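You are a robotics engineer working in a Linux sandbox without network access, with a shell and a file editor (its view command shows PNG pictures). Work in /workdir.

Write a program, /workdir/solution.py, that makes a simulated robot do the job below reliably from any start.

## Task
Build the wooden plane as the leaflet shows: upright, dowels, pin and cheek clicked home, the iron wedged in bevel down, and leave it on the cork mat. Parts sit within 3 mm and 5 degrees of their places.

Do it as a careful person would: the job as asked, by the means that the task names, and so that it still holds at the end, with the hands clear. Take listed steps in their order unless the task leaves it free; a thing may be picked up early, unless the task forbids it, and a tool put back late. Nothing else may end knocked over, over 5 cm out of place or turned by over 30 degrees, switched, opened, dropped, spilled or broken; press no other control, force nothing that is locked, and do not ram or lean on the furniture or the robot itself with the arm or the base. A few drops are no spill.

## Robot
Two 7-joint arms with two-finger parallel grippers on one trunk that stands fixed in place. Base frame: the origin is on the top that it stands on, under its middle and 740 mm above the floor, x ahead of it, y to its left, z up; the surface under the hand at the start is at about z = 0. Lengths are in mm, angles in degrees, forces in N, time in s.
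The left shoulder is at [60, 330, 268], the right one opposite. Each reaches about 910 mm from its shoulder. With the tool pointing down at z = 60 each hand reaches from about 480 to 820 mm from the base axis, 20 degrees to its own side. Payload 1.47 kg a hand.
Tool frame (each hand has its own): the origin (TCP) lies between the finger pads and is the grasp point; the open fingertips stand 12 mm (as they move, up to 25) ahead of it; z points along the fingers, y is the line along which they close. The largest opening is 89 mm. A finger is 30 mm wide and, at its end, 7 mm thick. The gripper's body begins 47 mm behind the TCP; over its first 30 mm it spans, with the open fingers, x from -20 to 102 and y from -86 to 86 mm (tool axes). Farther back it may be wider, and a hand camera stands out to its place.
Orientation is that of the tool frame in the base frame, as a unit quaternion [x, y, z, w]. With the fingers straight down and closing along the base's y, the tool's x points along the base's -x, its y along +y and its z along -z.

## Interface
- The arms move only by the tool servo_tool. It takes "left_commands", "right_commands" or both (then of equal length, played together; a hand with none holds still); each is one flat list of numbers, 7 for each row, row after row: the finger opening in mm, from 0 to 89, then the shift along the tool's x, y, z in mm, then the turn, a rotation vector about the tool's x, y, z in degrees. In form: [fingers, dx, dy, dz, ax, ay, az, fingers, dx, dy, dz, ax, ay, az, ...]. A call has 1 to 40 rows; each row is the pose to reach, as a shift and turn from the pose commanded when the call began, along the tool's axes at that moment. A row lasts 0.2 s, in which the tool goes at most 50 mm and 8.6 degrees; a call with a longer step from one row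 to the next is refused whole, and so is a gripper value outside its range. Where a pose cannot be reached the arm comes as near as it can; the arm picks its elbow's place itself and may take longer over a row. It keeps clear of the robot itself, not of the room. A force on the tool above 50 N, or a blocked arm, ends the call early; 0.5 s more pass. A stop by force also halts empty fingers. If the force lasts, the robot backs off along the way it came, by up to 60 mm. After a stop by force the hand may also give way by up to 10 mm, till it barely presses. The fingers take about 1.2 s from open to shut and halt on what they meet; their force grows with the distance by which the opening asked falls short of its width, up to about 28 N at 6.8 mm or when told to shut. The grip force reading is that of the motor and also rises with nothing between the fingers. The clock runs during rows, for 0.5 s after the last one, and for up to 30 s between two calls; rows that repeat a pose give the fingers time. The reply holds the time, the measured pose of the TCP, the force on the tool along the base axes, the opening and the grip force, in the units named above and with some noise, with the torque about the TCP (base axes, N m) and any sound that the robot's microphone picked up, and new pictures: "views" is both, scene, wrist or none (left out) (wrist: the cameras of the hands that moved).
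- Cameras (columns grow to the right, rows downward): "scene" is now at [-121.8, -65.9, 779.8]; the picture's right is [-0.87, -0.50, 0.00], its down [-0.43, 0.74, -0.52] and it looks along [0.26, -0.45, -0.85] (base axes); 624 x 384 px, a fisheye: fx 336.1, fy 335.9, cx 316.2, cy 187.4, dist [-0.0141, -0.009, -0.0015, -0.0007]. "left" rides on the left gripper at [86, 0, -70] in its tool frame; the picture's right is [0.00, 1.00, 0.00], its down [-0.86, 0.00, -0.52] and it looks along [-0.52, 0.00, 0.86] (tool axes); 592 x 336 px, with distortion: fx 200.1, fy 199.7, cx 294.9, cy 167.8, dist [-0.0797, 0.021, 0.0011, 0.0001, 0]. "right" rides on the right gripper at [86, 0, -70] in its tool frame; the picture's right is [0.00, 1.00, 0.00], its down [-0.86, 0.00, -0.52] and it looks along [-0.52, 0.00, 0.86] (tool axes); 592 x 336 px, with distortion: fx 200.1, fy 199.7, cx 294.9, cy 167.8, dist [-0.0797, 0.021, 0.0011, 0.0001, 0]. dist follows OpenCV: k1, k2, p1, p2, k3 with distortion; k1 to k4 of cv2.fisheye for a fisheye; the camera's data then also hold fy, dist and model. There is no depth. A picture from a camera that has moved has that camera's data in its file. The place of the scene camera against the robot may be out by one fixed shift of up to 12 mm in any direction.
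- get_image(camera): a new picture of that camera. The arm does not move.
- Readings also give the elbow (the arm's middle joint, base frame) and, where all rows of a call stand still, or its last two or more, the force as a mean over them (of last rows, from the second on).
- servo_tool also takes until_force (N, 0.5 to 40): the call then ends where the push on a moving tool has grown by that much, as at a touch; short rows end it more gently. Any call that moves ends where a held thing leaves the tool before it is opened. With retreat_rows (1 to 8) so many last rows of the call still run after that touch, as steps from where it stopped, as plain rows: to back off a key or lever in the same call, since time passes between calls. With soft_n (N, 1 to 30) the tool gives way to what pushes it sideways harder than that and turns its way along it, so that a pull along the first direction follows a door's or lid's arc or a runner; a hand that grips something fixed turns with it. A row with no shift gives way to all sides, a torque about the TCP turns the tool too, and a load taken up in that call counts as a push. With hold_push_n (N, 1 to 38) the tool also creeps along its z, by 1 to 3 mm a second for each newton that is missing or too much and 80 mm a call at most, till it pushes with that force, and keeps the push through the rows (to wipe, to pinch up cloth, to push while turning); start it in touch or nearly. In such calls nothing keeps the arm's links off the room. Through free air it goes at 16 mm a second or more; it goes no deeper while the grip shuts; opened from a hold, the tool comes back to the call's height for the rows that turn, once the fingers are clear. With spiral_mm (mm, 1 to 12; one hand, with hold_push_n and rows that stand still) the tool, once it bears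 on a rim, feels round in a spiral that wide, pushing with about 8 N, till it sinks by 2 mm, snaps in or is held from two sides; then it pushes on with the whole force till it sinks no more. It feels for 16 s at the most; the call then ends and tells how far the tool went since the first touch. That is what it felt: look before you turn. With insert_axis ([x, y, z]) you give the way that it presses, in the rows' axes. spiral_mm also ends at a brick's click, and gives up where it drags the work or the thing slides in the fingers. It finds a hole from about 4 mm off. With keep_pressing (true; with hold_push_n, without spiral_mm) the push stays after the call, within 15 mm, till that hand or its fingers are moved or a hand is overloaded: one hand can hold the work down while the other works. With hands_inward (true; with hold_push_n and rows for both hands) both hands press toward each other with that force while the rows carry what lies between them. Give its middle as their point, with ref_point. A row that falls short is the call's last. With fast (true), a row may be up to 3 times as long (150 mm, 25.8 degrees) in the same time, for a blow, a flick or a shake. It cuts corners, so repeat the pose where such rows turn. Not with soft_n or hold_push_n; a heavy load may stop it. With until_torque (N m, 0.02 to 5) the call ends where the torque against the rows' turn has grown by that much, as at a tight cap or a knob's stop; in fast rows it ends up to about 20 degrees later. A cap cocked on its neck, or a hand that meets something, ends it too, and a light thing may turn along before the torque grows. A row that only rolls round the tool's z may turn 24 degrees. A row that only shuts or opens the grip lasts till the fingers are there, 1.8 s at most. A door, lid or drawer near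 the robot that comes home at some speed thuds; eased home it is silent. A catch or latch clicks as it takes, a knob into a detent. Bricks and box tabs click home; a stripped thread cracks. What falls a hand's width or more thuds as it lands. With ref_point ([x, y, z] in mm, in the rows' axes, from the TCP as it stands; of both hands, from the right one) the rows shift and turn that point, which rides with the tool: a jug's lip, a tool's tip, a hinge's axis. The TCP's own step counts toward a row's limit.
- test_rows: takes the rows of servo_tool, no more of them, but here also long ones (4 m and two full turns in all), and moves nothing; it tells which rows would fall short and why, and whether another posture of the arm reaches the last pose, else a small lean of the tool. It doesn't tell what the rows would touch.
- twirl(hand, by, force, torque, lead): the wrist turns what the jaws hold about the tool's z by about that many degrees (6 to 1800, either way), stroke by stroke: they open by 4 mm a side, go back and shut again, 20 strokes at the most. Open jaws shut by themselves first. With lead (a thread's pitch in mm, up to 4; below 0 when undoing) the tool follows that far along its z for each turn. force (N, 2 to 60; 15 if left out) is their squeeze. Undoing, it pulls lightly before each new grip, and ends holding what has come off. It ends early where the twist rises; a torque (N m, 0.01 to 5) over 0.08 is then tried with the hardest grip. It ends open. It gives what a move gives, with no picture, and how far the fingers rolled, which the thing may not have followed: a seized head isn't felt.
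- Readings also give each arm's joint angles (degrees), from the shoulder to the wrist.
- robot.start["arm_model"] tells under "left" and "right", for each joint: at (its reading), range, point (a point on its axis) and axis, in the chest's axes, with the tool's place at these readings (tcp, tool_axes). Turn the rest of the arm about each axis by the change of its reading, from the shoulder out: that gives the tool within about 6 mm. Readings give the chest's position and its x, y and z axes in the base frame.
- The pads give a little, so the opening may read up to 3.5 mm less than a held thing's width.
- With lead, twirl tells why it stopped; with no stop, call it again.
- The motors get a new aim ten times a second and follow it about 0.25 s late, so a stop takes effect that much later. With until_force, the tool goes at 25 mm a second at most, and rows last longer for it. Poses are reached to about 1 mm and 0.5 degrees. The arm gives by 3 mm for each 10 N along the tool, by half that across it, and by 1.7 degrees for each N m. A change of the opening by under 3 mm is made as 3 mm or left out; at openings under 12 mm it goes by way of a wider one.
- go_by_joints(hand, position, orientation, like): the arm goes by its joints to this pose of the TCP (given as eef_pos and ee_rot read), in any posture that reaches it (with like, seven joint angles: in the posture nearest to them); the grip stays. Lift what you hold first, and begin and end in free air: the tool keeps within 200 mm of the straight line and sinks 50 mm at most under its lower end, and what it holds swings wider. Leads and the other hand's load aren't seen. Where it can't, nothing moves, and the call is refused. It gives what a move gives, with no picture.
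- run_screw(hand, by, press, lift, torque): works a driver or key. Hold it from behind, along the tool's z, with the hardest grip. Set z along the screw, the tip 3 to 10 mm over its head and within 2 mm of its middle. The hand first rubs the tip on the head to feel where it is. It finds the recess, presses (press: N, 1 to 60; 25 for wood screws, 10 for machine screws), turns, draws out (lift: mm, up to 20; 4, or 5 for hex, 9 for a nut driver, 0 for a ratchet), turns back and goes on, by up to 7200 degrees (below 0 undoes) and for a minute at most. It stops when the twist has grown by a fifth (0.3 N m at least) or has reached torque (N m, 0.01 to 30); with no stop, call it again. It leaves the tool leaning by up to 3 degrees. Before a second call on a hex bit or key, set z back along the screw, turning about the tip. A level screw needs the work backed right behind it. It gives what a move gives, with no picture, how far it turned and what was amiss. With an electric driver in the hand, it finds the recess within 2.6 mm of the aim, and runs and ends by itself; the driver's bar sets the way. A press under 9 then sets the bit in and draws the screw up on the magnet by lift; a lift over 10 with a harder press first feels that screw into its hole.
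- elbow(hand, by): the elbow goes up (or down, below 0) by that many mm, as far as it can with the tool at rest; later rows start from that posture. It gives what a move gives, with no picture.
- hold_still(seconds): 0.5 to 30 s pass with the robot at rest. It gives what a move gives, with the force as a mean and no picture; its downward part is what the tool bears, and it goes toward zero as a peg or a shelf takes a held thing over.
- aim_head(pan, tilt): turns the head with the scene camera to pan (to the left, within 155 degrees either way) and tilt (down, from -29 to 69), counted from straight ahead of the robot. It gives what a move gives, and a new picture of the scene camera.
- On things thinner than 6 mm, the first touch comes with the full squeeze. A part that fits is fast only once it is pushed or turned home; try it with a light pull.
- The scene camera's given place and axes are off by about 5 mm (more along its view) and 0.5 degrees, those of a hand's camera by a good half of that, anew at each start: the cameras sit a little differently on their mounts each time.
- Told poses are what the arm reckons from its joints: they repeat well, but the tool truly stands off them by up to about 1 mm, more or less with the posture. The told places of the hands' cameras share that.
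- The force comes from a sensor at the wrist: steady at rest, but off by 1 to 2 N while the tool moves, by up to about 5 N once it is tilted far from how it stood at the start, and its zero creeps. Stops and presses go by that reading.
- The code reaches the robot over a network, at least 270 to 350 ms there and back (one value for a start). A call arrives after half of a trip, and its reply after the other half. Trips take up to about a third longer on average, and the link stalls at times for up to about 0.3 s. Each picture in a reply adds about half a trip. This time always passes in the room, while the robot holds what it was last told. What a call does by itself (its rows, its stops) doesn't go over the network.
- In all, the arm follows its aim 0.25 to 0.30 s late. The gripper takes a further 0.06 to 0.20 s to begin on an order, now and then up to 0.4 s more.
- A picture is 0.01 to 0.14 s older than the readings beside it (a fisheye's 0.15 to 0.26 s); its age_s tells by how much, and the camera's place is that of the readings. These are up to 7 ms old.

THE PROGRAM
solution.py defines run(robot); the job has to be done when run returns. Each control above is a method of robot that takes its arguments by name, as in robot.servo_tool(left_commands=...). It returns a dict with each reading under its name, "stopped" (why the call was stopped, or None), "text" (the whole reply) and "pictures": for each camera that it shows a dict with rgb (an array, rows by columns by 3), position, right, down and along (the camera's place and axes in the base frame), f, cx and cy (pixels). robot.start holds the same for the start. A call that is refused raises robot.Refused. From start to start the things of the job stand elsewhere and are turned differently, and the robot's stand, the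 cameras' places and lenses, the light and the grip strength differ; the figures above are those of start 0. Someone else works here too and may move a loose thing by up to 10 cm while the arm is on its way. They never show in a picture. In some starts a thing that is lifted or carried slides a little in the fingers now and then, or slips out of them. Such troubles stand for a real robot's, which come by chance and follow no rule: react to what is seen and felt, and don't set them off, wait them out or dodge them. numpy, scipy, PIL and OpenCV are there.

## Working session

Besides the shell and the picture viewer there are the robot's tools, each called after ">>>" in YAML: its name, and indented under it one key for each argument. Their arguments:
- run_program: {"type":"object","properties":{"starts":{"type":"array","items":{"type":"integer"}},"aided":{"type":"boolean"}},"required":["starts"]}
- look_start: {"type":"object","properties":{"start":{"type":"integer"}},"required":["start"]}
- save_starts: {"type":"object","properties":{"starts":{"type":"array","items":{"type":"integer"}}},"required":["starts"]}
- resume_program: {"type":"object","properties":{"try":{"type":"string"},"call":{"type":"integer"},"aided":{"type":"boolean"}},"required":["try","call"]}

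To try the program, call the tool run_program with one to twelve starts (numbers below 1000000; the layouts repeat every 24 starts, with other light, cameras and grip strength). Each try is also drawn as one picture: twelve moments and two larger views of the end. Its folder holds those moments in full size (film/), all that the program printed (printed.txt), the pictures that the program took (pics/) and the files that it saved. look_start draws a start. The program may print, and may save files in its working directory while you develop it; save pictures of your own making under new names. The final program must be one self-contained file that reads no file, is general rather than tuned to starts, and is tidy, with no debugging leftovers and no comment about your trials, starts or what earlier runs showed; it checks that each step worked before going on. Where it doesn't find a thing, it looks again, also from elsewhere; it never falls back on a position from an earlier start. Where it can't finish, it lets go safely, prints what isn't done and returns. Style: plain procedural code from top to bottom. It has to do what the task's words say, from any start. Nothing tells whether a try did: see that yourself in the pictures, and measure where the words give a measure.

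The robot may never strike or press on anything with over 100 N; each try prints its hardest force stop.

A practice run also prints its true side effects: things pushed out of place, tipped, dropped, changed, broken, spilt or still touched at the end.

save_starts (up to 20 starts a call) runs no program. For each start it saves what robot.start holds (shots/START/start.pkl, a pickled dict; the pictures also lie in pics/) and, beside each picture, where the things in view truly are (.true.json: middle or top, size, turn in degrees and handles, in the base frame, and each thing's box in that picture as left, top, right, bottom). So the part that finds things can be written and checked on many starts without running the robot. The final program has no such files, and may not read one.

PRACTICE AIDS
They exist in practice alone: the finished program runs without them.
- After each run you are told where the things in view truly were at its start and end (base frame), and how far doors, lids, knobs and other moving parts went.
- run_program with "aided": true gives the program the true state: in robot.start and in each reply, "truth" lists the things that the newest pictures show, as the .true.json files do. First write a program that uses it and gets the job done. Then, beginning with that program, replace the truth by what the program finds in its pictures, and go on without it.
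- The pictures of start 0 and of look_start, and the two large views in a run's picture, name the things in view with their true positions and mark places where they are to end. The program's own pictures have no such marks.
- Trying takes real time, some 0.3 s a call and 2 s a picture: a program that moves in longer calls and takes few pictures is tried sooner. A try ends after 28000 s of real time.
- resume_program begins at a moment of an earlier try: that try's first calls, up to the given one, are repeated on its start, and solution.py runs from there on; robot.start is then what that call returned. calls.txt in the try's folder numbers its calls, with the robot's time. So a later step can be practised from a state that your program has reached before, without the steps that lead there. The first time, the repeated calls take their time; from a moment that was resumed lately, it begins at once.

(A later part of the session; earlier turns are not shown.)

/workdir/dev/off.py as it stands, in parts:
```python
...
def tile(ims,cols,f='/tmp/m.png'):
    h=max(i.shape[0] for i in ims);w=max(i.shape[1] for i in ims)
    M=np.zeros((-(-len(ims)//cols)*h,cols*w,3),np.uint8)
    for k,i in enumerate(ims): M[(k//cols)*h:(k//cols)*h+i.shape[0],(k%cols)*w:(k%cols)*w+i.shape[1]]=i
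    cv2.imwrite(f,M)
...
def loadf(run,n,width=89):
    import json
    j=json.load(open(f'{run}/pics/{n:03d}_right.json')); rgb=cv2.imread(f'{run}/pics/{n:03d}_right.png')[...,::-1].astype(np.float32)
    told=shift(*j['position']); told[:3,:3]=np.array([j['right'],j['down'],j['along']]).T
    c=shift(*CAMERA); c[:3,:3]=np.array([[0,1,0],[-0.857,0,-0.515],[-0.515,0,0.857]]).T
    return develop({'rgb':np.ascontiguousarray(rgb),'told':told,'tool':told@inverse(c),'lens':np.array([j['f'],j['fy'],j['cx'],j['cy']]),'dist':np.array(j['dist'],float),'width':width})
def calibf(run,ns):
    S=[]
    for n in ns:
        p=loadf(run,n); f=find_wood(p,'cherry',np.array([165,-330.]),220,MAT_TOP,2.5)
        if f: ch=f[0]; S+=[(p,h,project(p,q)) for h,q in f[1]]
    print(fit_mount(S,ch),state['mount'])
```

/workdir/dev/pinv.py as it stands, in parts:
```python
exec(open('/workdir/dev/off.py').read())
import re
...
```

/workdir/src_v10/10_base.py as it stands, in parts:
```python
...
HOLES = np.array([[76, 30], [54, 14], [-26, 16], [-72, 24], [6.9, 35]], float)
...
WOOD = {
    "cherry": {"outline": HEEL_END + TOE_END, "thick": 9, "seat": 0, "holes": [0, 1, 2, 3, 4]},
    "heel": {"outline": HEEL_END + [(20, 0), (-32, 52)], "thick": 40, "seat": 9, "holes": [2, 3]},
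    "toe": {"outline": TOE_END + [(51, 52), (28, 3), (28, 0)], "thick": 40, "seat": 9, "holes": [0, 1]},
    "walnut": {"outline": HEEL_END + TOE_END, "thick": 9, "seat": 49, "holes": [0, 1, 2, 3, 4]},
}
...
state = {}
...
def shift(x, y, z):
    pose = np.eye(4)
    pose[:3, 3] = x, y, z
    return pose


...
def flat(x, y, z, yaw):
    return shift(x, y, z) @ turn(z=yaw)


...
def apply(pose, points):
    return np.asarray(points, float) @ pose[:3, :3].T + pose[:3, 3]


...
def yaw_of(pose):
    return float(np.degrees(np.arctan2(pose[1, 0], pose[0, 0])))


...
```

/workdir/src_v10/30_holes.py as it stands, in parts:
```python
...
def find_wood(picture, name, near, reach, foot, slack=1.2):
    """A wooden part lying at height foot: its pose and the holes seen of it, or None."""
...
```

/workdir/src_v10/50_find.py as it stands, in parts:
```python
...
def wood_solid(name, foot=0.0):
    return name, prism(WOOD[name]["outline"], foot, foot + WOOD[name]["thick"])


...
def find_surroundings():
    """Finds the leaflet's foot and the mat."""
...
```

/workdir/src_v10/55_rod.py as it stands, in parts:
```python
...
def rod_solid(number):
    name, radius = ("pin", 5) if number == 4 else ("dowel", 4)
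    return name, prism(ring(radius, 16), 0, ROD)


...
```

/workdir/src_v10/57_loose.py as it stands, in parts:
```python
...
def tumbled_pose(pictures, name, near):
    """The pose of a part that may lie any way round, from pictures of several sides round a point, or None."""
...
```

View /workdir/runs/081_start265/film.png

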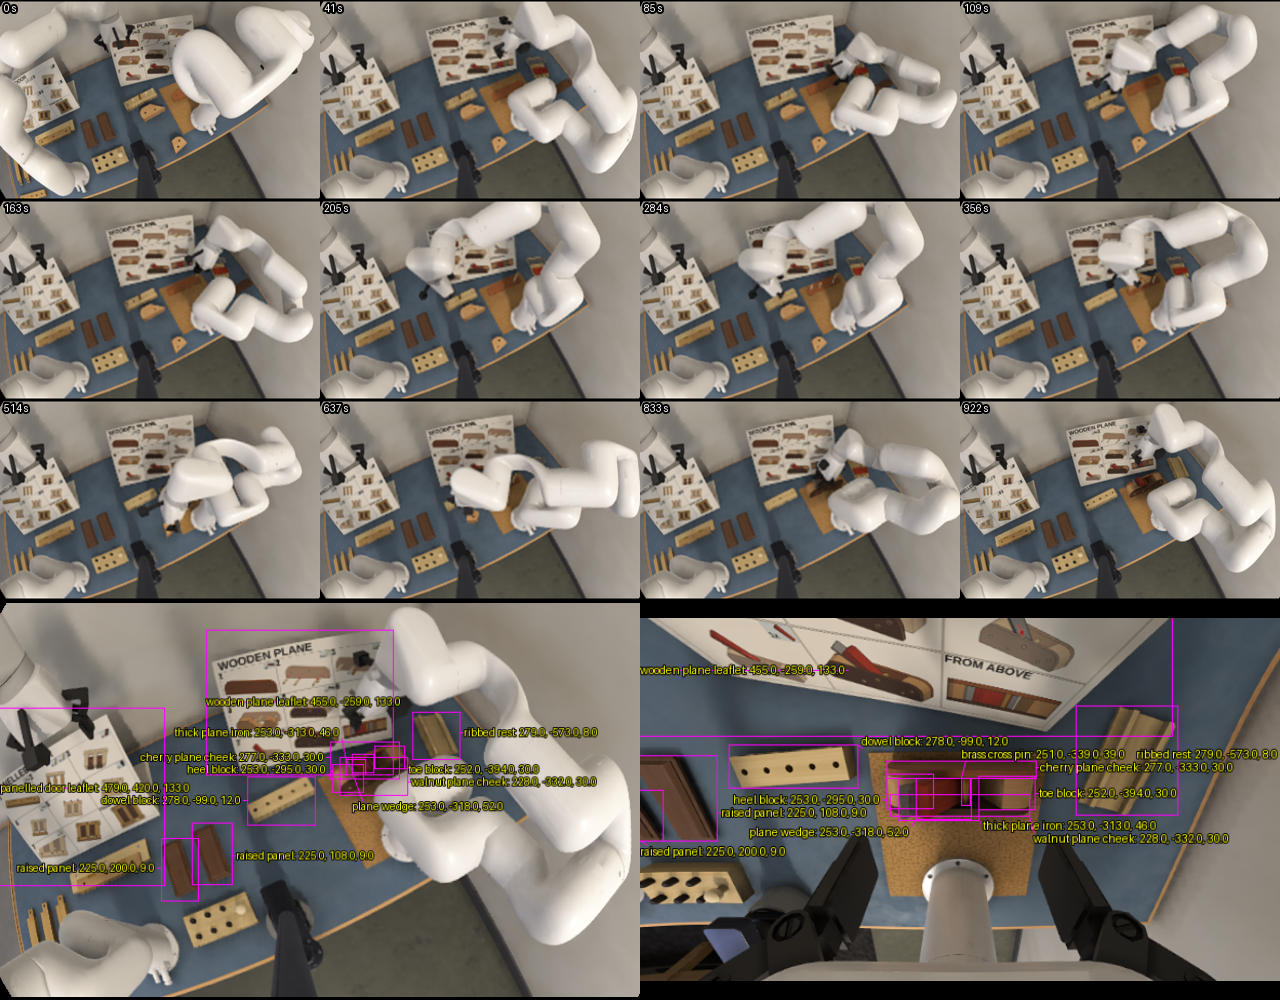

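>>> run_program:
  starts: [276,277,278,279,280,281,282,283,284,285,286,287]

```text
start 276: the program ran to its end; ended at 848 s after 428 calls; force stops 0; side effects: none; picture: runs/082_start276/film.png
truly, at the start (base frame, mm): cork mat top [165.0, -330.0, 4.0], turned -90.0 degrees; cherry plane cheek middle [200.0, -341.0, 9.0], turned -84.0 degrees; heel block middle [159.0, -123.0, 20.0], turned -84.0 degrees; toe block middle [1.0, -148.0, 20.0], turned -110.0 degrees; thick plane iron middle [225.0, -541.0, 18.0], turned -73.0 degrees; plane wedge middle [159.0, -562.0, 21.0], turned -73.0 degrees; plane dowel middle [239.0, -72.0, 36.0], turned -93.0 degrees; plane dowel middle [236.0, -140.0, 36.0], turned -93.0 degrees; plane dowel middle [234.0, -174.0, 36.0], turned -93.0 degrees; brass cross pin middle [237.0, -106.0, 36.0], turned -93.0 degrees; walnut plane cheek middle [21.0, -584.0, 5.0], turned -76.0 degrees; wooden plane leaflet middle [461.0, -220.0, 133.0], turned -77.0 degrees; dowel block middle [237.0, -106.0, 12.0], turned -93.0 degrees; raised panel middle [225.0, 108.0, 9.0], turned -90.0 degrees; ribbed rest middle [192.0, -551.0, 8.0], turned -73.0 degrees; raised panel middle [225.0, 200.0, 9.0], turned -90.0 degrees
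truly, at the end (base frame, mm): cork mat top [165.0, -330.0, 4.0], turned -90.0 degrees; cherry plane cheek middle [278.0, -333.0, 30.0], turned -90.0 degrees; heel block middle [253.0, -295.0, 30.0], turned -90.0 degrees; toe block middle [253.0, -394.0, 30.0], turned -90.0 degrees; thick plane iron middle [254.0, -313.0, 46.0], turned -90.0 degrees; plane wedge middle [254.0, -318.0, 51.0], turned -90.0 degrees; brass cross pin middle [252.0, -340.0, 39.0], turned -90.0 degrees; walnut plane cheek middle [229.0, -333.0, 30.0], turned -90.0 degrees; wooden plane leaflet middle [461.0, -220.0, 133.0], turned -77.0 degrees; dowel block middle [241.0, -106.0, 12.0], turned -92.0 degrees; ribbed rest middle [189.0, -552.0, 8.0], turned -73.0 degrees; panelled door leaflet middle [479.0, 420.0, 133.0], turned -90.0 degrees; raised panel middle [225.0, 200.0, 9.0], turned -90.0 degrees; raised panel middle [225.0, 108.0, 9.0], turned -90.0 degrees
The plane is built.

start 277: the program ran to its end; ended at 747 s after 390 calls; force stops 0; side effects: none; picture: runs/082_start277/film.png
truly, at the start (base frame, mm): cork mat top [165.0, -330.0, 4.0], turned -90.0 degrees; cherry plane cheek middle [201.0, -338.0, 9.0], turned -90.0 degrees; heel block middle [191.0, -128.0, 20.0], turned -91.0 degrees; toe block middle [88.0, -105.0, 20.0], turned -75.0 degrees; thick plane iron middle [277.0, -573.0, 18.0], turned -111.0 degrees; plane wedge middle [212.0, -548.0, 21.0], turned -111.0 degrees; plane dowel middle [263.0, -23.0, 36.0], turned -84.0 degrees; plane dowel middle [266.0, -57.0, 36.0], turned -84.0 degrees; plane dowel middle [273.0, -125.0, 36.0], turned -84.0 degrees; plane dowel middle [276.0, -158.0, 36.0], turned -84.0 degrees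; brass cross pin middle [270.0, -91.0, 36.0], turned -84.0 degrees; walnut plane cheek middle [4.0, -565.0, 5.0], turned -102.0 degrees; wooden plane leaflet middle [475.0, -253.0, 133.0], turned -90.0 degrees; dowel block middle [270.0, -91.0, 12.0], turned -84.0 degrees; ribbed rest middle [245.0, -561.0, 8.0], turned -111.0 degrees; raised panel middle [225.0, 108.0, 9.0], turned -90.0 degrees
truly, at the end (base frame, mm): cork mat top [165.0, -330.0, 4.0], turned -90.0 degrees; cherry plane cheek middle [278.0, -335.0, 30.0], turned -90.0 degrees; heel block middle [254.0, -297.0, 30.0], turned -90.0 degrees; toe block middle [254.0, -396.0, 30.0], turned -90.0 degrees; thick plane iron middle [255.0, -315.0, 46.0], turned -90.0 degrees; plane wedge middle [255.0, -320.0, 51.0], turned -91.0 degrees; brass cross pin middle [252.0, -341.0, 39.0], turned -90.0 degrees; walnut plane cheek middle [229.0, -334.0, 30.0], turned -90.0 degrees; wooden plane leaflet middle [475.0, -253.0, 133.0], turned -90.0 degrees; ribbed rest middle [245.0, -561.0, 8.0], turned -111.0 degrees; dowel block middle [273.0, -91.0, 12.0], turned -86.0 degrees; panelled door leaflet middle [479.0, 420.0, 133.0], turned -90.0 degrees; raised panel middle [225.0, 200.0, 9.0], turned -90.0 degrees; raised panel middle [225.0, 108.0, 9.0], turned -90.0 degrees
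Could not fit the heel block: the part slipped out of the fingers.
The plane is built.

start 278: the program ran to its end; ended at 703 s after 360 calls; force stops 0; side effects: none; picture: runs/082_start278/film.png
truly, at the start (base frame, mm): cork mat top [165.0, -330.0, 4.0], turned -90.0 degrees; cherry plane cheek middle [187.0, -329.0, 9.0], turned -98.0 degrees; heel block middle [166.0, -74.0, 20.0], turned -69.0 degrees; toe block middle [31.0, -143.0, 20.0], turned -113.0 degrees; thick plane iron middle [219.0, -569.0, 18.0], turned -86.0 degrees; plane wedge middle [149.0, -574.0, 21.0], turned -86.0 degrees; plane dowel middle [263.0, -71.0, 36.0], turned -73.0 degrees; plane dowel middle [283.0, -136.0, 36.0], turned -73.0 degrees; plane dowel middle [293.0, -169.0, 36.0], turned -73.0 degrees; brass cross pin middle [273.0, -104.0, 36.0], turned -73.0 degrees; walnut plane cheek middle [38.0, -569.0, 5.0], turned -100.0 degrees; wooden plane leaflet middle [448.0, -228.0, 133.0], turned -88.0 degrees; dowel block middle [273.0, -104.0, 12.0], turned -73.0 degrees; ribbed rest middle [184.0, -571.0, 8.0], turned -86.0 degrees; raised panel middle [225.0, 108.0, 9.0], turned -90.0 degrees; raised panel middle [225.0, 200.0, 9.0], turned -90.0 degrees
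truly, at the end (base frame, mm): cork mat top [165.0, -330.0, 4.0], turned -90.0 degrees; cherry plane cheek middle [279.0, -333.0, 30.0], turned -90.0 degrees; heel block middle [255.0, -294.0, 30.0], turned -90.0 degrees; toe block middle [254.0, -394.0, 30.0], turned -90.0 degrees; thick plane iron middle [255.0, -313.0, 46.0], turned -90.0 degrees; plane wedge middle [255.0, -318.0, 52.0], turned -90.0 degrees; brass cross pin middle [253.0, -339.0, 39.0], turned -90.0 degrees; walnut plane cheek middle [230.0, -332.0, 30.0], turned -90.0 degrees; wooden plane leaflet middle [448.0, -228.0, 133.0], turned -88.0 degrees; dowel block middle [274.0, -104.0, 12.0], turned -73.0 degrees; ribbed rest middle [184.0, -571.0, 8.0], turned -86.0 degrees; panelled door leaflet middle [479.0, 420.0, 133.0], turned -90.0 degrees; raised panel middle [225.0, 200.0, 9.0], turned -90.0 degrees; raised panel middle [225.0, 108.0, 9.0], turned -90.0 degrees
The plane is built.

start 279: the program ran to its end; ended at 681 s after 350 calls; force stops 0; side effects: none; picture: runs/082_start279/film.png
truly, at the start (base frame, mm): cork mat top [165.0, -330.0, 4.0], turned -90.0 degrees; cherry plane cheek middle [216.0, -337.0, 9.0], turned -91.0 degrees; heel block middle [156.0, -82.0, 20.0], turned -100.0 degrees; toe block middle [48.0, -126.0, 20.0], turned -64.0 degrees; thick plane iron middle [233.0, -602.0, 18.0], turned -119.0 degrees; plane wedge middle [171.0, -568.0, 21.0], turned -119.0 degrees; plane dowel middle [255.0, -1.0, 36.0], turned -90.0 degrees; plane dowel middle [255.0, -35.0, 36.0], turned -90.0 degrees; plane dowel middle [255.0, -103.0, 36.0], turned -90.0 degrees; plane dowel middle [255.0, -137.0, 36.0], turned -90.0 degrees;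 brass cross pin middle [255.0, -69.0, 36.0], turned -90.0 degrees; walnut plane cheek middle [-9.0, -564.0, 5.0], turned -86.0 degrees; ribbed rest middle [202.0, -585.0, 8.0], turned -119.0 degrees; wooden plane leaflet middle [468.0, -262.0, 133.0], turned -87.0 degrees; dowel block middle [255.0, -69.0, 12.0], turned -90.0 degrees; raised panel middle [225.0, 108.0, 9.0], turned -90.0 degrees
truly, at the end (base frame, mm): cork mat top [165.0, -330.0, 4.0], turned -90.0 degrees; cherry plane cheek middle [278.0, -333.0, 30.0], turned -90.0 degrees; heel block middle [254.0, -295.0, 30.0], turned -90.0 degrees; toe block middle [253.0, -395.0, 30.0], turned -90.0 degrees; thick plane iron middle [254.0, -314.0, 46.0], turned -90.0 degrees; plane wedge middle [255.0, -319.0, 52.0], turned -90.0 degrees; plane dowel middle [253.0, -261.0, 28.0], turned -90.0 degrees; plane dowel middle [252.0, -307.0, 20.0], turned -90.0 degrees; plane dowel middle [252.0, -387.0, 18.0], turned -90.0 degrees; plane dowel middle [252.0, -409.0, 34.0], turned -90.0 degrees; brass cross pin middle [252.0, -340.0, 39.0], turned -90.0 degrees; walnut plane cheek middle [229.0, -333.0, 30.0], turned -90.0 degrees; wooden plane leaflet middle [468.0, -262.0, 133.0], turned -87.0 degrees; dowel block middle [255.0, -69.0, 12.0], turned -90.0 degrees; ribbed rest middle [202.0, -585.0, 8.0], turned -119.0 degrees; panelled door leaflet middle [479.0, 420.0, 133.0], turned -90.0 degrees
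The plane is built.

start 280: the program ran to its end; ended at 830 s after 405 calls; force stops 0; side effects: none; picture: runs/082_start280/film.png
truly, at the start (base frame, mm): cork mat top [165.0, -330.0, 4.0], turned -90.0 degrees; cherry plane cheek middle [213.0, -336.0, 9.0], turned -95.0 degrees; heel block middle [172.0, -92.0, 20.0], turned -78.0 degrees; toe block middle [39.0, -109.0, 20.0], turned -115.0 degrees; thick plane iron middle [229.0, -575.0, 18.0], turned -70.0 degrees; plane wedge middle [163.0, -598.0, 21.0], turned -70.0 degrees; plane dowel middle [261.0, -15.0, 36.0], turned -87.0 degrees; plane dowel middle [263.0, -49.0, 36.0], turned -87.0 degrees; plane dowel middle [267.0, -117.0, 36.0], turned -87.0 degrees; plane dowel middle [269.0, -151.0, 36.0], turned -87.0 degrees; brass cross pin middle [265.0, -83.0, 36.0], turned -87.0 degrees; walnut plane cheek middle [8.0, -561.0, 5.0], turned -79.0 degrees; ribbed rest middle [196.0, -587.0, 8.0], turned -70.0 degrees; dowel block middle [265.0, -83.0, 12.0], turned -87.0 degrees; wooden plane leaflet middle [444.0, -347.0, 133.0], turned -85.0 degrees; raised panel middle [225.0, 108.0, 9.0], turned -90.0 degrees
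truly, at the end (base frame, mm): cork mat top [165.0, -330.0, 4.0], turned -90.0 degrees; cherry plane cheek middle [280.0, -336.0, 30.0], turned -91.0 degrees; heel block middle [256.0, -298.0, 30.0], turned -91.0 degrees; toe block middle [254.0, -397.0, 30.0], turned -91.0 degrees; thick plane iron middle [256.0, -316.0, 46.0], turned -91.0 degrees; plane wedge middle [256.0, -321.0, 52.0], turned -92.0 degrees; plane dowel middle [255.0, -263.0, 28.0], turned -91.0 degrees; plane dowel middle [254.0, -309.0, 20.0], turned -91.0 degrees; plane dowel middle [253.0, -389.0, 18.0], turned -91.0 degrees; plane dowel middle [252.0, -411.0, 34.0], turned -91.0 degrees; brass cross pin middle [254.0, -342.0, 39.0], turned -91.0 degrees; walnut plane cheek middle [231.0, -335.0, 30.0], turned -91.0 degrees; wooden plane leaflet middle [444.0, -347.0, 133.0], turned -85.0 degrees; dowel block middle [267.0, -83.0, 12.0], turned -87.0 degrees; ribbed rest middle [198.0, -586.0, 8.0], turned -70.0 degrees; panelled door leaflet middle [479.0, 420.0, 133.0], turned -90.0 degrees
The plane is built.

start 281: the program ran to its end; ended at 842 s after 418 calls; force stops 0; side effects: none; picture: runs/082_start281/film.png
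truly, at the start (base frame, mm): cork mat top [165.0, -330.0, 4.0], turned -90.0 degrees; cherry plane cheek middle [176.0, -333.0, 9.0], turned -91.0 degrees; heel block middle [151.0, -97.0, 20.0], turned -85.0 degrees; toe block middle [50.0, -145.0, 20.0], turned -71.0 degrees; thick plane iron middle [254.0, -583.0, 18.0], turned -86.0 degrees; plane wedge middle [184.0, -587.0, 21.0], turned -86.0 degrees; plane dowel middle [290.0, -5.0, 36.0], turned -94.0 degrees; plane dowel middle [288.0, -39.0, 36.0], turned -94.0 degrees; plane dowel middle [283.0, -106.0, 36.0], turned -94.0 degrees; plane dowel middle [281.0, -140.0, 36.0], turned -94.0 degrees; brass cross pin middle [286.0, -73.0, 36.0], turned -94.0 degrees; walnut plane cheek middle [95.0, -604.0, 5.0], turned -90.0 degrees; dowel block middle [286.0, -73.0, 12.0], turned -94.0 degrees; ribbed rest middle [219.0, -585.0, 8.0], turned -86.0 degrees; raised panel middle [225.0, 108.0, 9.0], turned -90.0 degrees; wooden plane leaflet middle [465.0, -400.0, 133.0], turned -105.0 degrees
truly, at the end (base frame, mm): cork mat top [165.0, -330.0, 4.0], turned -90.0 degrees; cherry plane cheek middle [277.0, -335.0, 30.0], turned -90.0 degrees; heel block middle [252.0, -297.0, 30.0], turned -90.0 degrees; toe block middle [252.0, -396.0, 30.0], turned -90.0 degrees; thick plane iron middle [252.0, -315.0, 46.0], turned -90.0 degrees; plane wedge middle [252.0, -320.0, 51.0], turned -90.0 degrees; plane dowel middle [251.0, -263.0, 28.0], turned -90.0 degrees; plane dowel middle [251.0, -309.0, 20.0], turned -90.0 degrees; plane dowel middle [250.0, -389.0, 18.0], turned -90.0 degrees; plane dowel middle [250.0, -411.0, 34.0], turned -90.0 degrees; brass cross pin middle [250.0, -341.0, 39.0], turned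 -90.0 degrees; walnut plane cheek middle [227.0, -335.0, 30.0], turned -90.0 degrees; wooden plane leaflet middle [465.0, -400.0, 133.0], turned -105.0 degrees; dowel block middle [291.0, -73.0, 12.0], turned -92.0 degrees; ribbed rest middle [219.0, -585.0, 8.0], turned -86.0 degrees; panelled door leaflet middle [479.0, 420.0, 133.0], turned -90.0 degrees
Could not roll the body upright: the body did not roll onto its sole.
The plane is built.

start 282: the program ran to its end; ended at 1027 s after 488 calls; force stops 0; side effects: none; picture: runs/082_start282/film.png
truly, at the start (base frame, mm): cork mat top [165.0, -330.0, 4.0], turned -90.0 degrees; cherry plane cheek middle [217.0, -320.0, 9.0], turned -86.0 degrees; heel block middle [145.0, -77.0, 20.0], turned -97.0 degrees; toe block middle [4.0, -153.0, 20.0], turned -106.0 degrees; thick plane iron middle [266.0, -576.0, 18.0], turned -67.0 degrees; plane wedge middle [202.0, -604.0, 21.0], turned -67.0 degrees; plane dowel middle [238.0, -40.0, 36.0], turned -83.0 degrees; plane dowel middle [242.0, -74.0, 36.0], turned -83.0 degrees; plane dowel middle [250.0, -141.0, 36.0], turned -83.0 degrees; plane dowel middle [255.0, -175.0, 36.0], turned -83.0 degrees; brass cross pin middle [246.0, -107.0, 36.0], turned -83.0 degrees; walnut plane cheek middle [64.0, -616.0, 5.0], turned -72.0 degrees; wooden plane leaflet middle [476.0, -197.0, 133.0], turned -87.0 degrees; dowel block middle [246.0, -107.0, 12.0], turned -83.0 degrees; ribbed rest middle [234.0, -590.0, 8.0], turned -67.0 degrees; raised panel middle [225.0, 108.0, 9.0], turned -90.0 degrees
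truly, at the end (base frame, mm): cork mat top [165.0, -330.0, 4.0], turned -90.0 degrees; cherry plane cheek middle [278.0, -335.0, 30.0], turned -92.0 degrees; heel block middle [254.0, -297.0, 30.0], turned -92.0 degrees; toe block middle [252.0, -396.0, 30.0], turned -92.0 degrees; thick plane iron middle [254.0, -315.0, 46.0], turned -92.0 degrees; plane wedge middle [255.0, -320.0, 51.0], turned -92.0 degrees; brass cross pin middle [252.0, -341.0, 39.0], turned -92.0 degrees; walnut plane cheek middle [229.0, -334.0, 30.0], turned -92.0 degrees; wooden plane leaflet middle [476.0, -197.0, 133.0], turned -87.0 degrees; dowel block middle [248.0, -107.0, 12.0], turned -83.0 degrees; ribbed rest middle [234.0, -590.0, 8.0], turned -67.0 degrees; panelled door leaflet middle [479.0, 420.0, 133.0], turned -90.0 degrees; raised panel middle [225.0, 200.0, 9.0], turned -90.0 degrees; raised panel middle [225.0, 108.0, 9.0], turned -90.0 degrees
Could not fit the toe block: the part slipped out of the fingers.
Could not fit the toe block: the part slipped out of the fingers.
Could not wedge the iron in: the part has slid in the fingers.
The plane is built.

start 283: the program ran to its end; ended at 868 s after 426 calls; force stops 0; side effects: none; picture: runs/082_start283/film.png
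truly, at the start (base frame, mm): cork mat top [165.0, -330.0, 4.0], turned -90.0 degrees; cherry plane cheek middle [204.0, -331.0, 9.0], turned -103.0 degrees; heel block middle [175.0, -110.0, 20.0], turned -68.0 degrees; toe block middle [57.0, -132.0, 20.0], turned -83.0 degrees; thick plane iron middle [267.0, -596.0, 18.0], turned -93.0 degrees; plane wedge middle [197.0, -593.0, 21.0], turned -93.0 degrees; plane dowel middle [271.0, -68.0, 36.0], turned -88.0 degrees; plane dowel middle [273.0, -136.0, 36.0], turned -88.0 degrees; plane dowel middle [274.0, -170.0, 36.0], turned -88.0 degrees; brass cross pin middle [272.0, -102.0, 36.0], turned -88.0 degrees; walnut plane cheek middle [90.0, -577.0, 5.0], turned -83.0 degrees; dowel block middle [272.0, -102.0, 12.0], turned -88.0 degrees; ribbed rest middle [232.0, -595.0, 8.0], turned -93.0 degrees; raised panel middle [225.0, 108.0, 9.0], turned -90.0 degrees; wooden plane leaflet middle [456.0, -329.0, 133.0], turned -101.0 degrees; raised panel middle [225.0, 200.0, 9.0], turned -90.0 degrees
truly, at the end (base frame, mm): cork mat top [165.0, -330.0, 4.0], turned -90.0 degrees; cherry plane cheek middle [278.0, -330.0, 30.0], turned -90.0 degrees; heel block middle [253.0, -292.0, 30.0], turned -90.0 degrees; toe block middle [253.0, -392.0, 30.0], turned -90.0 degrees; thick plane iron middle [254.0, -311.0, 46.0], turned -90.0 degrees; plane wedge middle [254.0, -315.0, 52.0], turned -91.0 degrees; brass cross pin middle [251.0, -337.0, 39.0], turned -90.0 degrees; walnut plane cheek middle [228.0, -330.0, 30.0], turned -90.0 degrees; wooden plane leaflet middle [456.0, -329.0, 133.0], turned -101.0 degrees; dowel block middle [274.0, -102.0, 12.0], turned -88.0 degrees; ribbed rest middle [232.0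, -595.0, 8.0], turned -93.0 degrees; panelled door leaflet middle [479.0, 420.0, 133.0], turned -90.0 degrees; raised panel middle [225.0, 200.0, 9.0], turned -90.0 degrees; raised panel middle [225.0, 108.0, 9.0], turned -90.0 degrees
Could not fit the heel block: the part slipped out of the fingers.
Could not wedge the iron in: the part has slid in the fingers.
The plane is built.

start 284: the program ran to its end; ended at 1027 s after 510 calls; force stops 0; side effects: none; picture: runs/082_start284/film.png
truly, at the start (base frame, mm): cork mat top [165.0, -330.0, 4.0], turned -90.0 degrees; cherry plane cheek middle [223.0, -337.0, 9.0], turned -90.0 degrees; heel block middle [142.0, -88.0, 20.0], turned -80.0 degrees; toe block middle [46.0, -113.0, 20.0], turned -73.0 degrees; thick plane iron middle [240.0, -545.0, 18.0], turned -69.0 degrees; plane wedge middle [175.0, -570.0, 21.0], turned -69.0 degrees; plane dowel middle [218.0, 8.0, 36.0], turned -81.0 degrees; plane dowel middle [223.0, -26.0, 36.0], turned -81.0 degrees; plane dowel middle [234.0, -93.0, 36.0], turned -81.0 degrees; plane dowel middle [239.0, -126.0, 36.0], turned -81.0 degrees; brass cross pin middle [228.0, -59.0, 36.0], turned -81.0 degrees; walnut plane cheek middle [6.0, -558.0, 5.0], turned -103.0 degrees; wooden plane leaflet middle [467.0, -374.0, 133.0], turned -106.0 degrees; dowel block middle [228.0, -59.0, 12.0], turned -81.0 degrees; ribbed rest middle [208.0, -557.0, 8.0], turned -69.0 degrees; raised panel middle [225.0, 108.0, 9.0], turned -90.0 degrees
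truly, at the end (base frame, mm): cork mat top [165.0, -330.0, 4.0], turned -90.0 degrees; cherry plane cheek middle [277.0, -333.0, 30.0], turned -90.0 degrees; heel block middle [252.0, -295.0, 30.0], turned -90.0 degrees; toe block middle [252.0, -394.0, 30.0], turned -90.0 degrees; thick plane iron middle [252.0, -313.0, 46.0], turned -90.0 degrees; plane wedge middle [251.0, -318.0, 51.0], turned -90.0 degrees; brass cross pin middle [251.0, -339.0, 39.0], turned -90.0 degrees; walnut plane cheek middle [227.0, -333.0, 30.0], turned -90.0 degrees; wooden plane leaflet middle [467.0, -374.0, 133.0], turned -106.0 degrees; ribbed rest middle [207.0, -557.0, 8.0], turned -69.0 degrees; dowel block middle [226.0, -60.0, 12.0], turned -81.0 degrees; panelled door leaflet middle [479.0, 420.0, 133.0], turned -90.0 degrees; raised panel middle [225.0, 200.0, 9.0], turned -90.0 degrees; raised panel middle [225.0, 108.0, 9.0], turned -90.0 degrees
Could not put on the walnut cheek: the part slipped out of the fingers.
Could not put on the walnut cheek: there is no room for the fingers at the fallen part.
Could not put on the walnut cheek: the fingers did not close on the part.
Could not put on the walnut cheek: the fingers did not close on the part.
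Could not put on the walnut cheek: there is no room for the fingers at the fallen part.
Could not put on the walnut cheek: there is no room for the fingers at the fallen part.
The plane is built.

start 285: the program ran to its end; ended at 877 s after 424 calls; force stops 0; side effects: none; picture: runs/082_start285/film.png
truly, at the start (base frame, mm): cork mat top [165.0, -330.0, 4.0], turned -90.0 degrees; cherry plane cheek middle [178.0, -329.0, 9.0], turned -92.0 degrees; heel block middle [197.0, -131.0, 20.0], turned -91.0 degrees; toe block middle [70.0, -97.0, 20.0], turned -102.0 degrees; thick plane iron middle [254.0, -536.0, 18.0], turned -66.0 degrees; plane wedge middle [190.0, -565.0, 21.0], turned -66.0 degrees; plane dowel middle [272.0, -137.0, 36.0], turned -86.0 degrees; plane dowel middle [274.0, -171.0, 36.0], turned -86.0 degrees; brass cross pin middle [270.0, -103.0, 36.0], turned -86.0 degrees; walnut plane cheek middle [10.0, -573.0, 5.0], turned -98.0 degrees; wooden plane leaflet middle [433.0, -317.0, 133.0], turned -91.0 degrees; dowel block middle [270.0, -103.0, 12.0], turned -86.0 degrees; ribbed rest middle [222.0, -551.0, 8.0], turned -66.0 degrees; raised panel middle [225.0, 108.0, 9.0], turned -90.0 degrees; raised panel middle [225.0, 200.0, 9.0], turned -90.0 degrees
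truly, at the end (base frame, mm): cork mat top [165.0, -330.0, 4.0], turned -90.0 degrees; cherry plane cheek middle [280.0, -334.0, 30.0], turned -91.0 degrees; heel block middle [256.0, -296.0, 30.0], turned -91.0 degrees; toe block middle [255.0, -395.0, 30.0], turned -91.0 degrees; thick plane iron middle [256.0, -314.0, 46.0], turned -91.0 degrees; plane wedge middle [256.0, -319.0, 52.0], turned -91.0 degrees; brass cross pin middle [254.0, -341.0, 39.0], turned -91.0 degrees; walnut plane cheek middle [231.0, -334.0, 30.0], turned -91.0 degrees; wooden plane leaflet middle [433.0, -317.0, 133.0], turned -91.0 degrees; dowel block middle [270.0, -104.0, 12.0], turned -86.0 degrees; ribbed rest middle [222.0, -551.0, 8.0], turned -66.0 degrees; panelled door leaflet middle [479.0, 420.0, 133.0], turned -90.0 degrees; raised panel middle [225.0, 200.0, 9.0], turned -90.0 degrees; raised panel middle [225.0, 108.0, 9.0], turned -90.0 degrees
Could not put in the iron: the part slipped out of the fingers.
The plane is built.

start 286: the program ran to its end; ended at 755 s after 355 calls; force stops 0; side effects: none; picture: runs/082_start286/film.png
truly, at the start (base frame, mm): cork mat top [165.0, -330.0, 4.0], turned -90.0 degrees; cherry plane cheek middle [187.0, -323.0, 9.0], turned -98.0 degrees; heel block middle [150.0, -118.0, 20.0], turned -75.0 degrees; toe block middle [20.0, -103.0, 20.0], turned -91.0 degrees; thick plane iron middle [231.0, -547.0, 18.0], turned -92.0 degrees; plane wedge middle [161.0, -545.0, 21.0], turned -92.0 degrees; plane dowel middle [258.0, -44.0, 36.0], turned -90.0 degrees; plane dowel middle [258.0, -78.0, 36.0], turned -90.0 degrees; plane dowel middle [259.0, -146.0, 36.0], turned -90.0 degrees; plane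 dowel middle [259.0, -180.0, 36.0], turned -90.0 degrees; brass cross pin middle [258.0, -112.0, 36.0], turned -90.0 degrees; walnut plane cheek middle [41.0, -612.0, 5.0], turned -85.0 degrees; wooden plane leaflet middle [451.0, -292.0, 133.0], turned -96.0 degrees; dowel block middle [258.0, -112.0, 12.0], turned -90.0 degrees; ribbed rest middle [196.0, -546.0, 8.0], turned -92.0 degrees; raised panel middle [225.0, 108.0, 9.0], turned -90.0 degrees
truly, at the end (base frame, mm): cork mat top [165.0, -330.0, 4.0], turned -90.0 degrees; cherry plane cheek middle [276.0, -333.0, 30.0], turned -90.0 degrees; heel block middle [252.0, -295.0, 30.0], turned -90.0 degrees; toe block middle [252.0, -394.0, 30.0], turned -90.0 degrees; thick plane iron middle [251.0, -313.0, 46.0], turned -90.0 degrees; plane wedge middle [251.0, -318.0, 52.0], turned -89.0 degrees; brass cross pin middle [250.0, -339.0, 39.0], turned -90.0 degrees; walnut plane cheek middle [227.0, -333.0, 30.0], turned -90.0 degrees; wooden plane leaflet middle [451.0, -292.0, 133.0], turned -96.0 degrees; dowel block middle [261.0, -112.0, 12.0], turned -90.0 degrees; ribbed rest middle [195.0, -546.0, 8.0], turned -92.0 degrees; panelled door leaflet middle [479.0, 420.0, 133.0], turned -90.0 degrees; raised panel middle [225.0, 200.0, 9.0], turned -90.0 degrees; raised panel middle [225.0, 108.0, 9.0], turned -90.0 degrees
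The plane is built.

start 287: the program ran to its end; ended at 766 s after 362 calls; force stops 0; side effects: none; picture: runs/082_start287/film.png
truly, at the start (base frame, mm): cork mat top [165.0, -330.0, 4.0], turned -90.0 degrees; cherry plane cheek middle [206.0, -334.0, 9.0], turned -70.0 degrees; heel block middle [174.0, -80.0, 20.0], turned -57.0 degrees; toe block middle [5.0, -154.0, 20.0], turned -85.0 degrees; thick plane iron middle [278.0, -521.0, 18.0], turned -78.0 degrees; plane wedge middle [209.0, -536.0, 21.0], turned -78.0 degrees; plane dowel middle [266.0, -28.0, 36.0], turned -90.0 degrees; plane dowel middle [266.0, -62.0, 36.0], turned -90.0 degrees; plane dowel middle [265.0, -130.0, 36.0], turned -90.0 degrees; plane dowel middle [265.0, -164.0, 36.0], turned -90.0 degrees; brass cross pin middle [265.0, -96.0, 36.0], turned -90.0 degrees; walnut plane cheek middle [88.0, -603.0, 5.0], turned -82.0 degrees; wooden plane leaflet middle [418.0, -220.0, 133.0], turned -87.0 degrees; ribbed rest middle [243.0, -529.0, 8.0], turned -78.0 degrees; dowel block middle [265.0, -96.0, 12.0], turned -90.0 degrees; raised panel middle [225.0, 108.0, 9.0], turned -90.0 degrees
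truly, at the end (base frame, mm): cork mat top [165.0, -330.0, 4.0], turned -90.0 degrees; cherry plane cheek middle [279.0, -335.0, 30.0], turned -90.0 degrees; heel block middle [254.0, -297.0, 30.0], turned -90.0 degrees; toe block middle [254.0, -396.0, 30.0], turned -90.0 degrees; thick plane iron middle [254.0, -315.0, 46.0], turned -90.0 degrees; plane wedge middle [255.0, -320.0, 51.0], turned -90.0 degrees; brass cross pin middle [253.0, -341.0, 39.0], turned 90.0 degrees; walnut plane cheek middle [230.0, -335.0, 30.0], turned -90.0 degrees; wooden plane leaflet middle [418.0, -220.0, 133.0], turned -87.0 degrees; ribbed rest middle [244.0, -529.0, 8.0], turned -78.0 degrees; dowel block middle [263.0, -96.0, 12.0], turned -90.0 degrees; panelled door leaflet middle [479.0, 420.0, 133.0], turned -90.0 degrees; raised panel middle [225.0, 200.0, 9.0], turned -90.0 degrees; raised panel middle [225.0, 108.0, 9.0], turned -90.0 degrees
The plane is built.
```

```bash
cd /workdir && md5sum solution.py runs/081_start264/solution.py runs/082_start287/solution.py; grep -n -E "open\(|pickle|import os|truth|log\(" solution.py | grep -v np.log; grep -c . solution.py; for d in runs/081_* runs/082_*; do echo "$(basename $d): $(grep -c 'slipped out' $d/printed.txt) drops, $(grep -c 'has slid' $d/printed.txt) slides, $(grep -c 'did not close' $d/printed.txt) missed"; done | grep -v "0 drops, 0 slides, 0 missed"; cat > /tmp/a.py <<'E'
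exec(open('/workdir/dev/off.py').read())
run='runs/082_start284'
import os
ns=sorted(int(f[:3]) for f in os.listdir(run+'/pics') if f.endswith('right.png'))
sel=[n for n in ns if n>255]
print(sel)
pick=[sel[int(k)] for k in np.linspace(0,len(sel)-1,9)]
ims=[]
for n in pick:
    im=cv2.imread(f'{run}/pics/{n:03d}_right.png'); cv2.putText(im,str(n),(3,14),0,0.5,(0,255,0),1); ims.append(im)
tile(ims,3,'/tmp/m3.png')
E
python /tmp/a.py
```

```text
42d4186ca2772caf168e7a7ca4fc849a  solution.py
42d4186ca2772caf168e7a7ca4fc849a  runs/081_start264/solution.py
42d4186ca2772caf168e7a7ca4fc849a  runs/082_start287/solution.py
1385
081_start264: 1 drops, 0 slides, 1 missed
081_start265: 1 drops, 0 slides, 1 missed
081_start266: 1 drops, 0 slides, 0 missed
081_start274: 1 drops, 0 slides, 0 missed
082_start277: 1 drops, 0 slides, 0 missed
082_start282: 2 drops, 1 slides, 0 missed
082_start283: 1 drops, 1 slides, 0 missed
082_start284: 1 drops, 0 slides, 2 missed
082_start285: 1 drops, 0 slides, 0 missed
[257, 261, 274, 289, 294, 299, 304, 316, 318, 320, 322, 330, 332, 334, 336, 351, 354, 356, 358, 373, 376, 378, 380, 388, 390, 392, 394, 401, 404, 406, 408, 413, 417, 422, 456, 460, 464, 472, 477, 491, 495, 502, 519, 524, 530, 549, 550, 558, 559]
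```

View /tmp/m3.png

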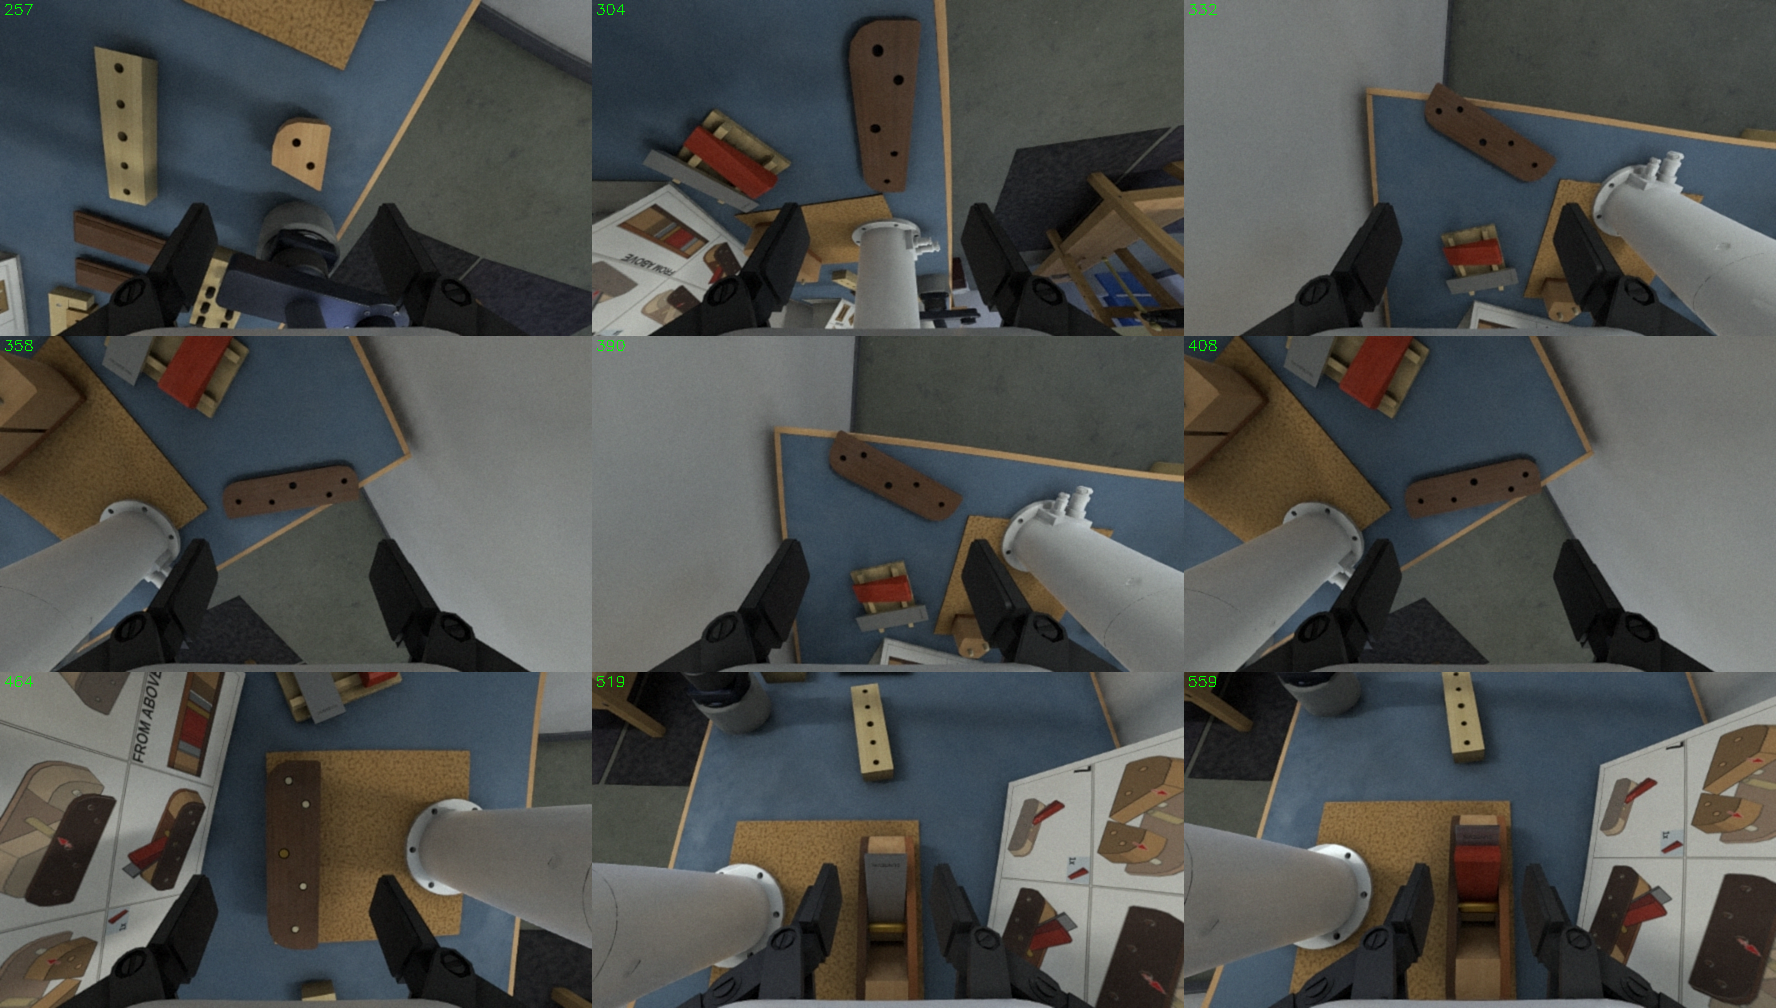

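```bash
cd /workdir && cat > /tmp/a.py <<'E'
exec(open('/workdir/dev/off.py').read())
run='runs/082_start284'
import os
def truth_of(*a): return ''
ns=sorted(int(f[:3]) for f in os.listdir(run+'/pics') if f.endswith('right.png'))
loadf(run,ns[1]); calibf(run,ns[2:7])
pic=loadf(run,ns[7])
def travel(*a): return True
look=lambda: pic
find_surroundings()
state.update(sites={},survey=[loadf(run,n) for n in ns[8:12]],tried=[]); state['in block']=set()
state['built']=[wood_solid('cherry')]+[(rod_solid(n)[0],apply(shift(*HOLES[n],3),rod_solid(n)[1])) for n in range(5)]+[wood_solid(n,WOOD[n]['seat']) for n in('heel','toe')]
state['at']['body']=state['at']['mat']@flat(68,0,4,-90)
state['at']['block']=flat(228,-59,0,-81)
for g in ([318,320,322],[332,334,336],[354,356,358],[376,378,380],[390,392,394],[404,406,408]):
    P=[loadf(run,n) for n in g]
    pose=tumbled_pose(P,'walnut',np.array([20,-560.,0]))
    f=[find_wood(p,'walnut',np.array([20,-560.]),130,0) for p in P]
    print(g,None if pose is None else (pose[:3,3],round(yaw_of(pose)),round(np.degrees(np.arccos(pose[2,2])))),[x and (x[0][:3,3],round(yaw_of(x[0]),1)) for x in f])
E
python /tmp/a.py; grep -n "def find_wood" -A32 src/30_holes.py
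```

```text
0.12288591445651599 [0.42 1.94 4.63 0.16 0.27 0.25]
      tumbled walnut [  -9.63 -568.98    7.56] yaw -115 tilt 12 share 0.92 
      level [ -36.59 -554.88    0.  ] 0.81
[318, 320, 322] (array([ -35.52, -555.55,   -3.58]), -115, 13) [(array([ -37.15, -554.69,    0.  ]), -115.3), (array([ -36.62, -554.95,    0.  ]), -115.4), (array([ -36.47, -554.82,    0.  ]), -115.4)]
      tumbled walnut [  -9.49 -568.94    8.26] yaw -115 tilt 12 share 0.91 
      level [ -36.51 -554.94    0.  ] 0.79
[332, 334, 336] (array([ -35.4 , -555.62,   -2.96]), -115, 13) [(array([ -36.95, -555.13,    0.  ]), -115.3), (array([ -36.61, -554.71,    0.  ]), -115.3), (array([ -36.44, -554.76,    0.  ]), -115.4)]
      tumbled walnut [  -5.02 -570.47    7.36] yaw -114 tilt 12 share 0.91 
      level [ -32.2  -556.87    0.  ] 0.81
[354, 356, 358] (array([ -31.19, -557.43,   -3.57]), -115, 12) [(array([ -32.92, -557.08,    0.  ]), -114.5), (array([ -32.18, -557.  ,    0.  ]), -114.5), (array([ -32.11, -556.94,    0.  ]), -114.5)]
      tumbled walnut [  -0.9  -571.27    7.25] yaw -112 tilt 12 share 0.91 
      level [ -28.58 -558.86    0.  ] 0.80
[376, 378, 380] (array([ -27.5 , -559.33,   -3.91]), -112, 13) [(array([ -29.11, -558.8 ,    0.  ]), -112.2), (array([ -28.67, -559.06,    0.  ]), -112.2), (array([ -28.6 , -558.88,    0.  ]), -112.2)]
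      tumbled walnut [  -1.15 -571.34    7.03] yaw -112 tilt 12 share 0.90 
      level [ -28.81 -558.89    0.  ] 0.81
[390, 392, 394] (array([ -27.85, -559.34,   -3.82]), -112, 12) [(array([ -29.38, -558.88,    0.  ]), -112.2), (array([ -28.9 , -559.15,    0.  ]), -112.2), (array([ -28.65, -558.54,    0.  ]), -112.3)]
      tumbled walnut [  -1.11 -571.48    6.91] yaw -112 tilt 12 share 0.91 
      level [ -28.8  -559.01    0.  ] 0.85
[404, 406, 408] (array([ -28.8 , -559.01,    0.  ]), -112, 0) [(array([ -29.37, -559.04,    0.  ]), -112.1), (array([ -28.82, -558.95,    0.  ]), -112.3), (array([ -28.58, -558.74,    0.  ]), -112.2)]
68:def find_wood(picture, name, near, reach, foot, slack=1.2):
69-    """A wooden part lying at height foot: its pose and the holes seen of it, or None."""
70-    part = WOOD[name]
71-    holes = holes_at(picture, foot + part["thick"], near, reach)
72-    face = inner_points(part["outline"], part["thick"])
73-    best, best_score = None, 0.0
74-    for pose, pairs in hole_patterns(holes, HOLES[part["holes"]], slack):
75-        if len(pairs) >= min(3, len(part["holes"])):
76-            in_view, alike = share(picture, name, apply(raised(pose, foot), face))
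77-            score = alike + 0.05 * len(pairs)
78-            if in_view > 0.5 and alike > (0.3 if len(pairs) > 3 else 0.6) and score > best_score:
79-                best, best_score = (raised(pose, foot), pairs), score
80-    return best
81-
82-
83-def fit_mount(sightings, pose):
84-    """Fits the camera's mount to the cherry cheek's holes as (picture, hole, pixel); gives the miss in pixels."""
85-    def misses(values):
86-        part = flat(values[6], values[7], pose[2, 3], values[8])
87-        gaps = [project(picture, apply(part, [*HOLES[hole], 9]), values[:6]) - pixel
88-                for picture, hole, pixel in sightings]
89-        return np.r_[np.concatenate(gaps), 0.2 * values[:6] / [4, 4, 4, 0.4, 0.4, 0.4]]
90-
91-    fit = least_squares(misses, np.r_[state["mount"], pose[:2, 3], yaw_of(pose)], loss="soft_l1", f_scale=0.4)
92-    state["mount"] = fit.x[:6]
93-    return float(np.sqrt(np.mean(fit.fun[:-6] ** 2)))
```

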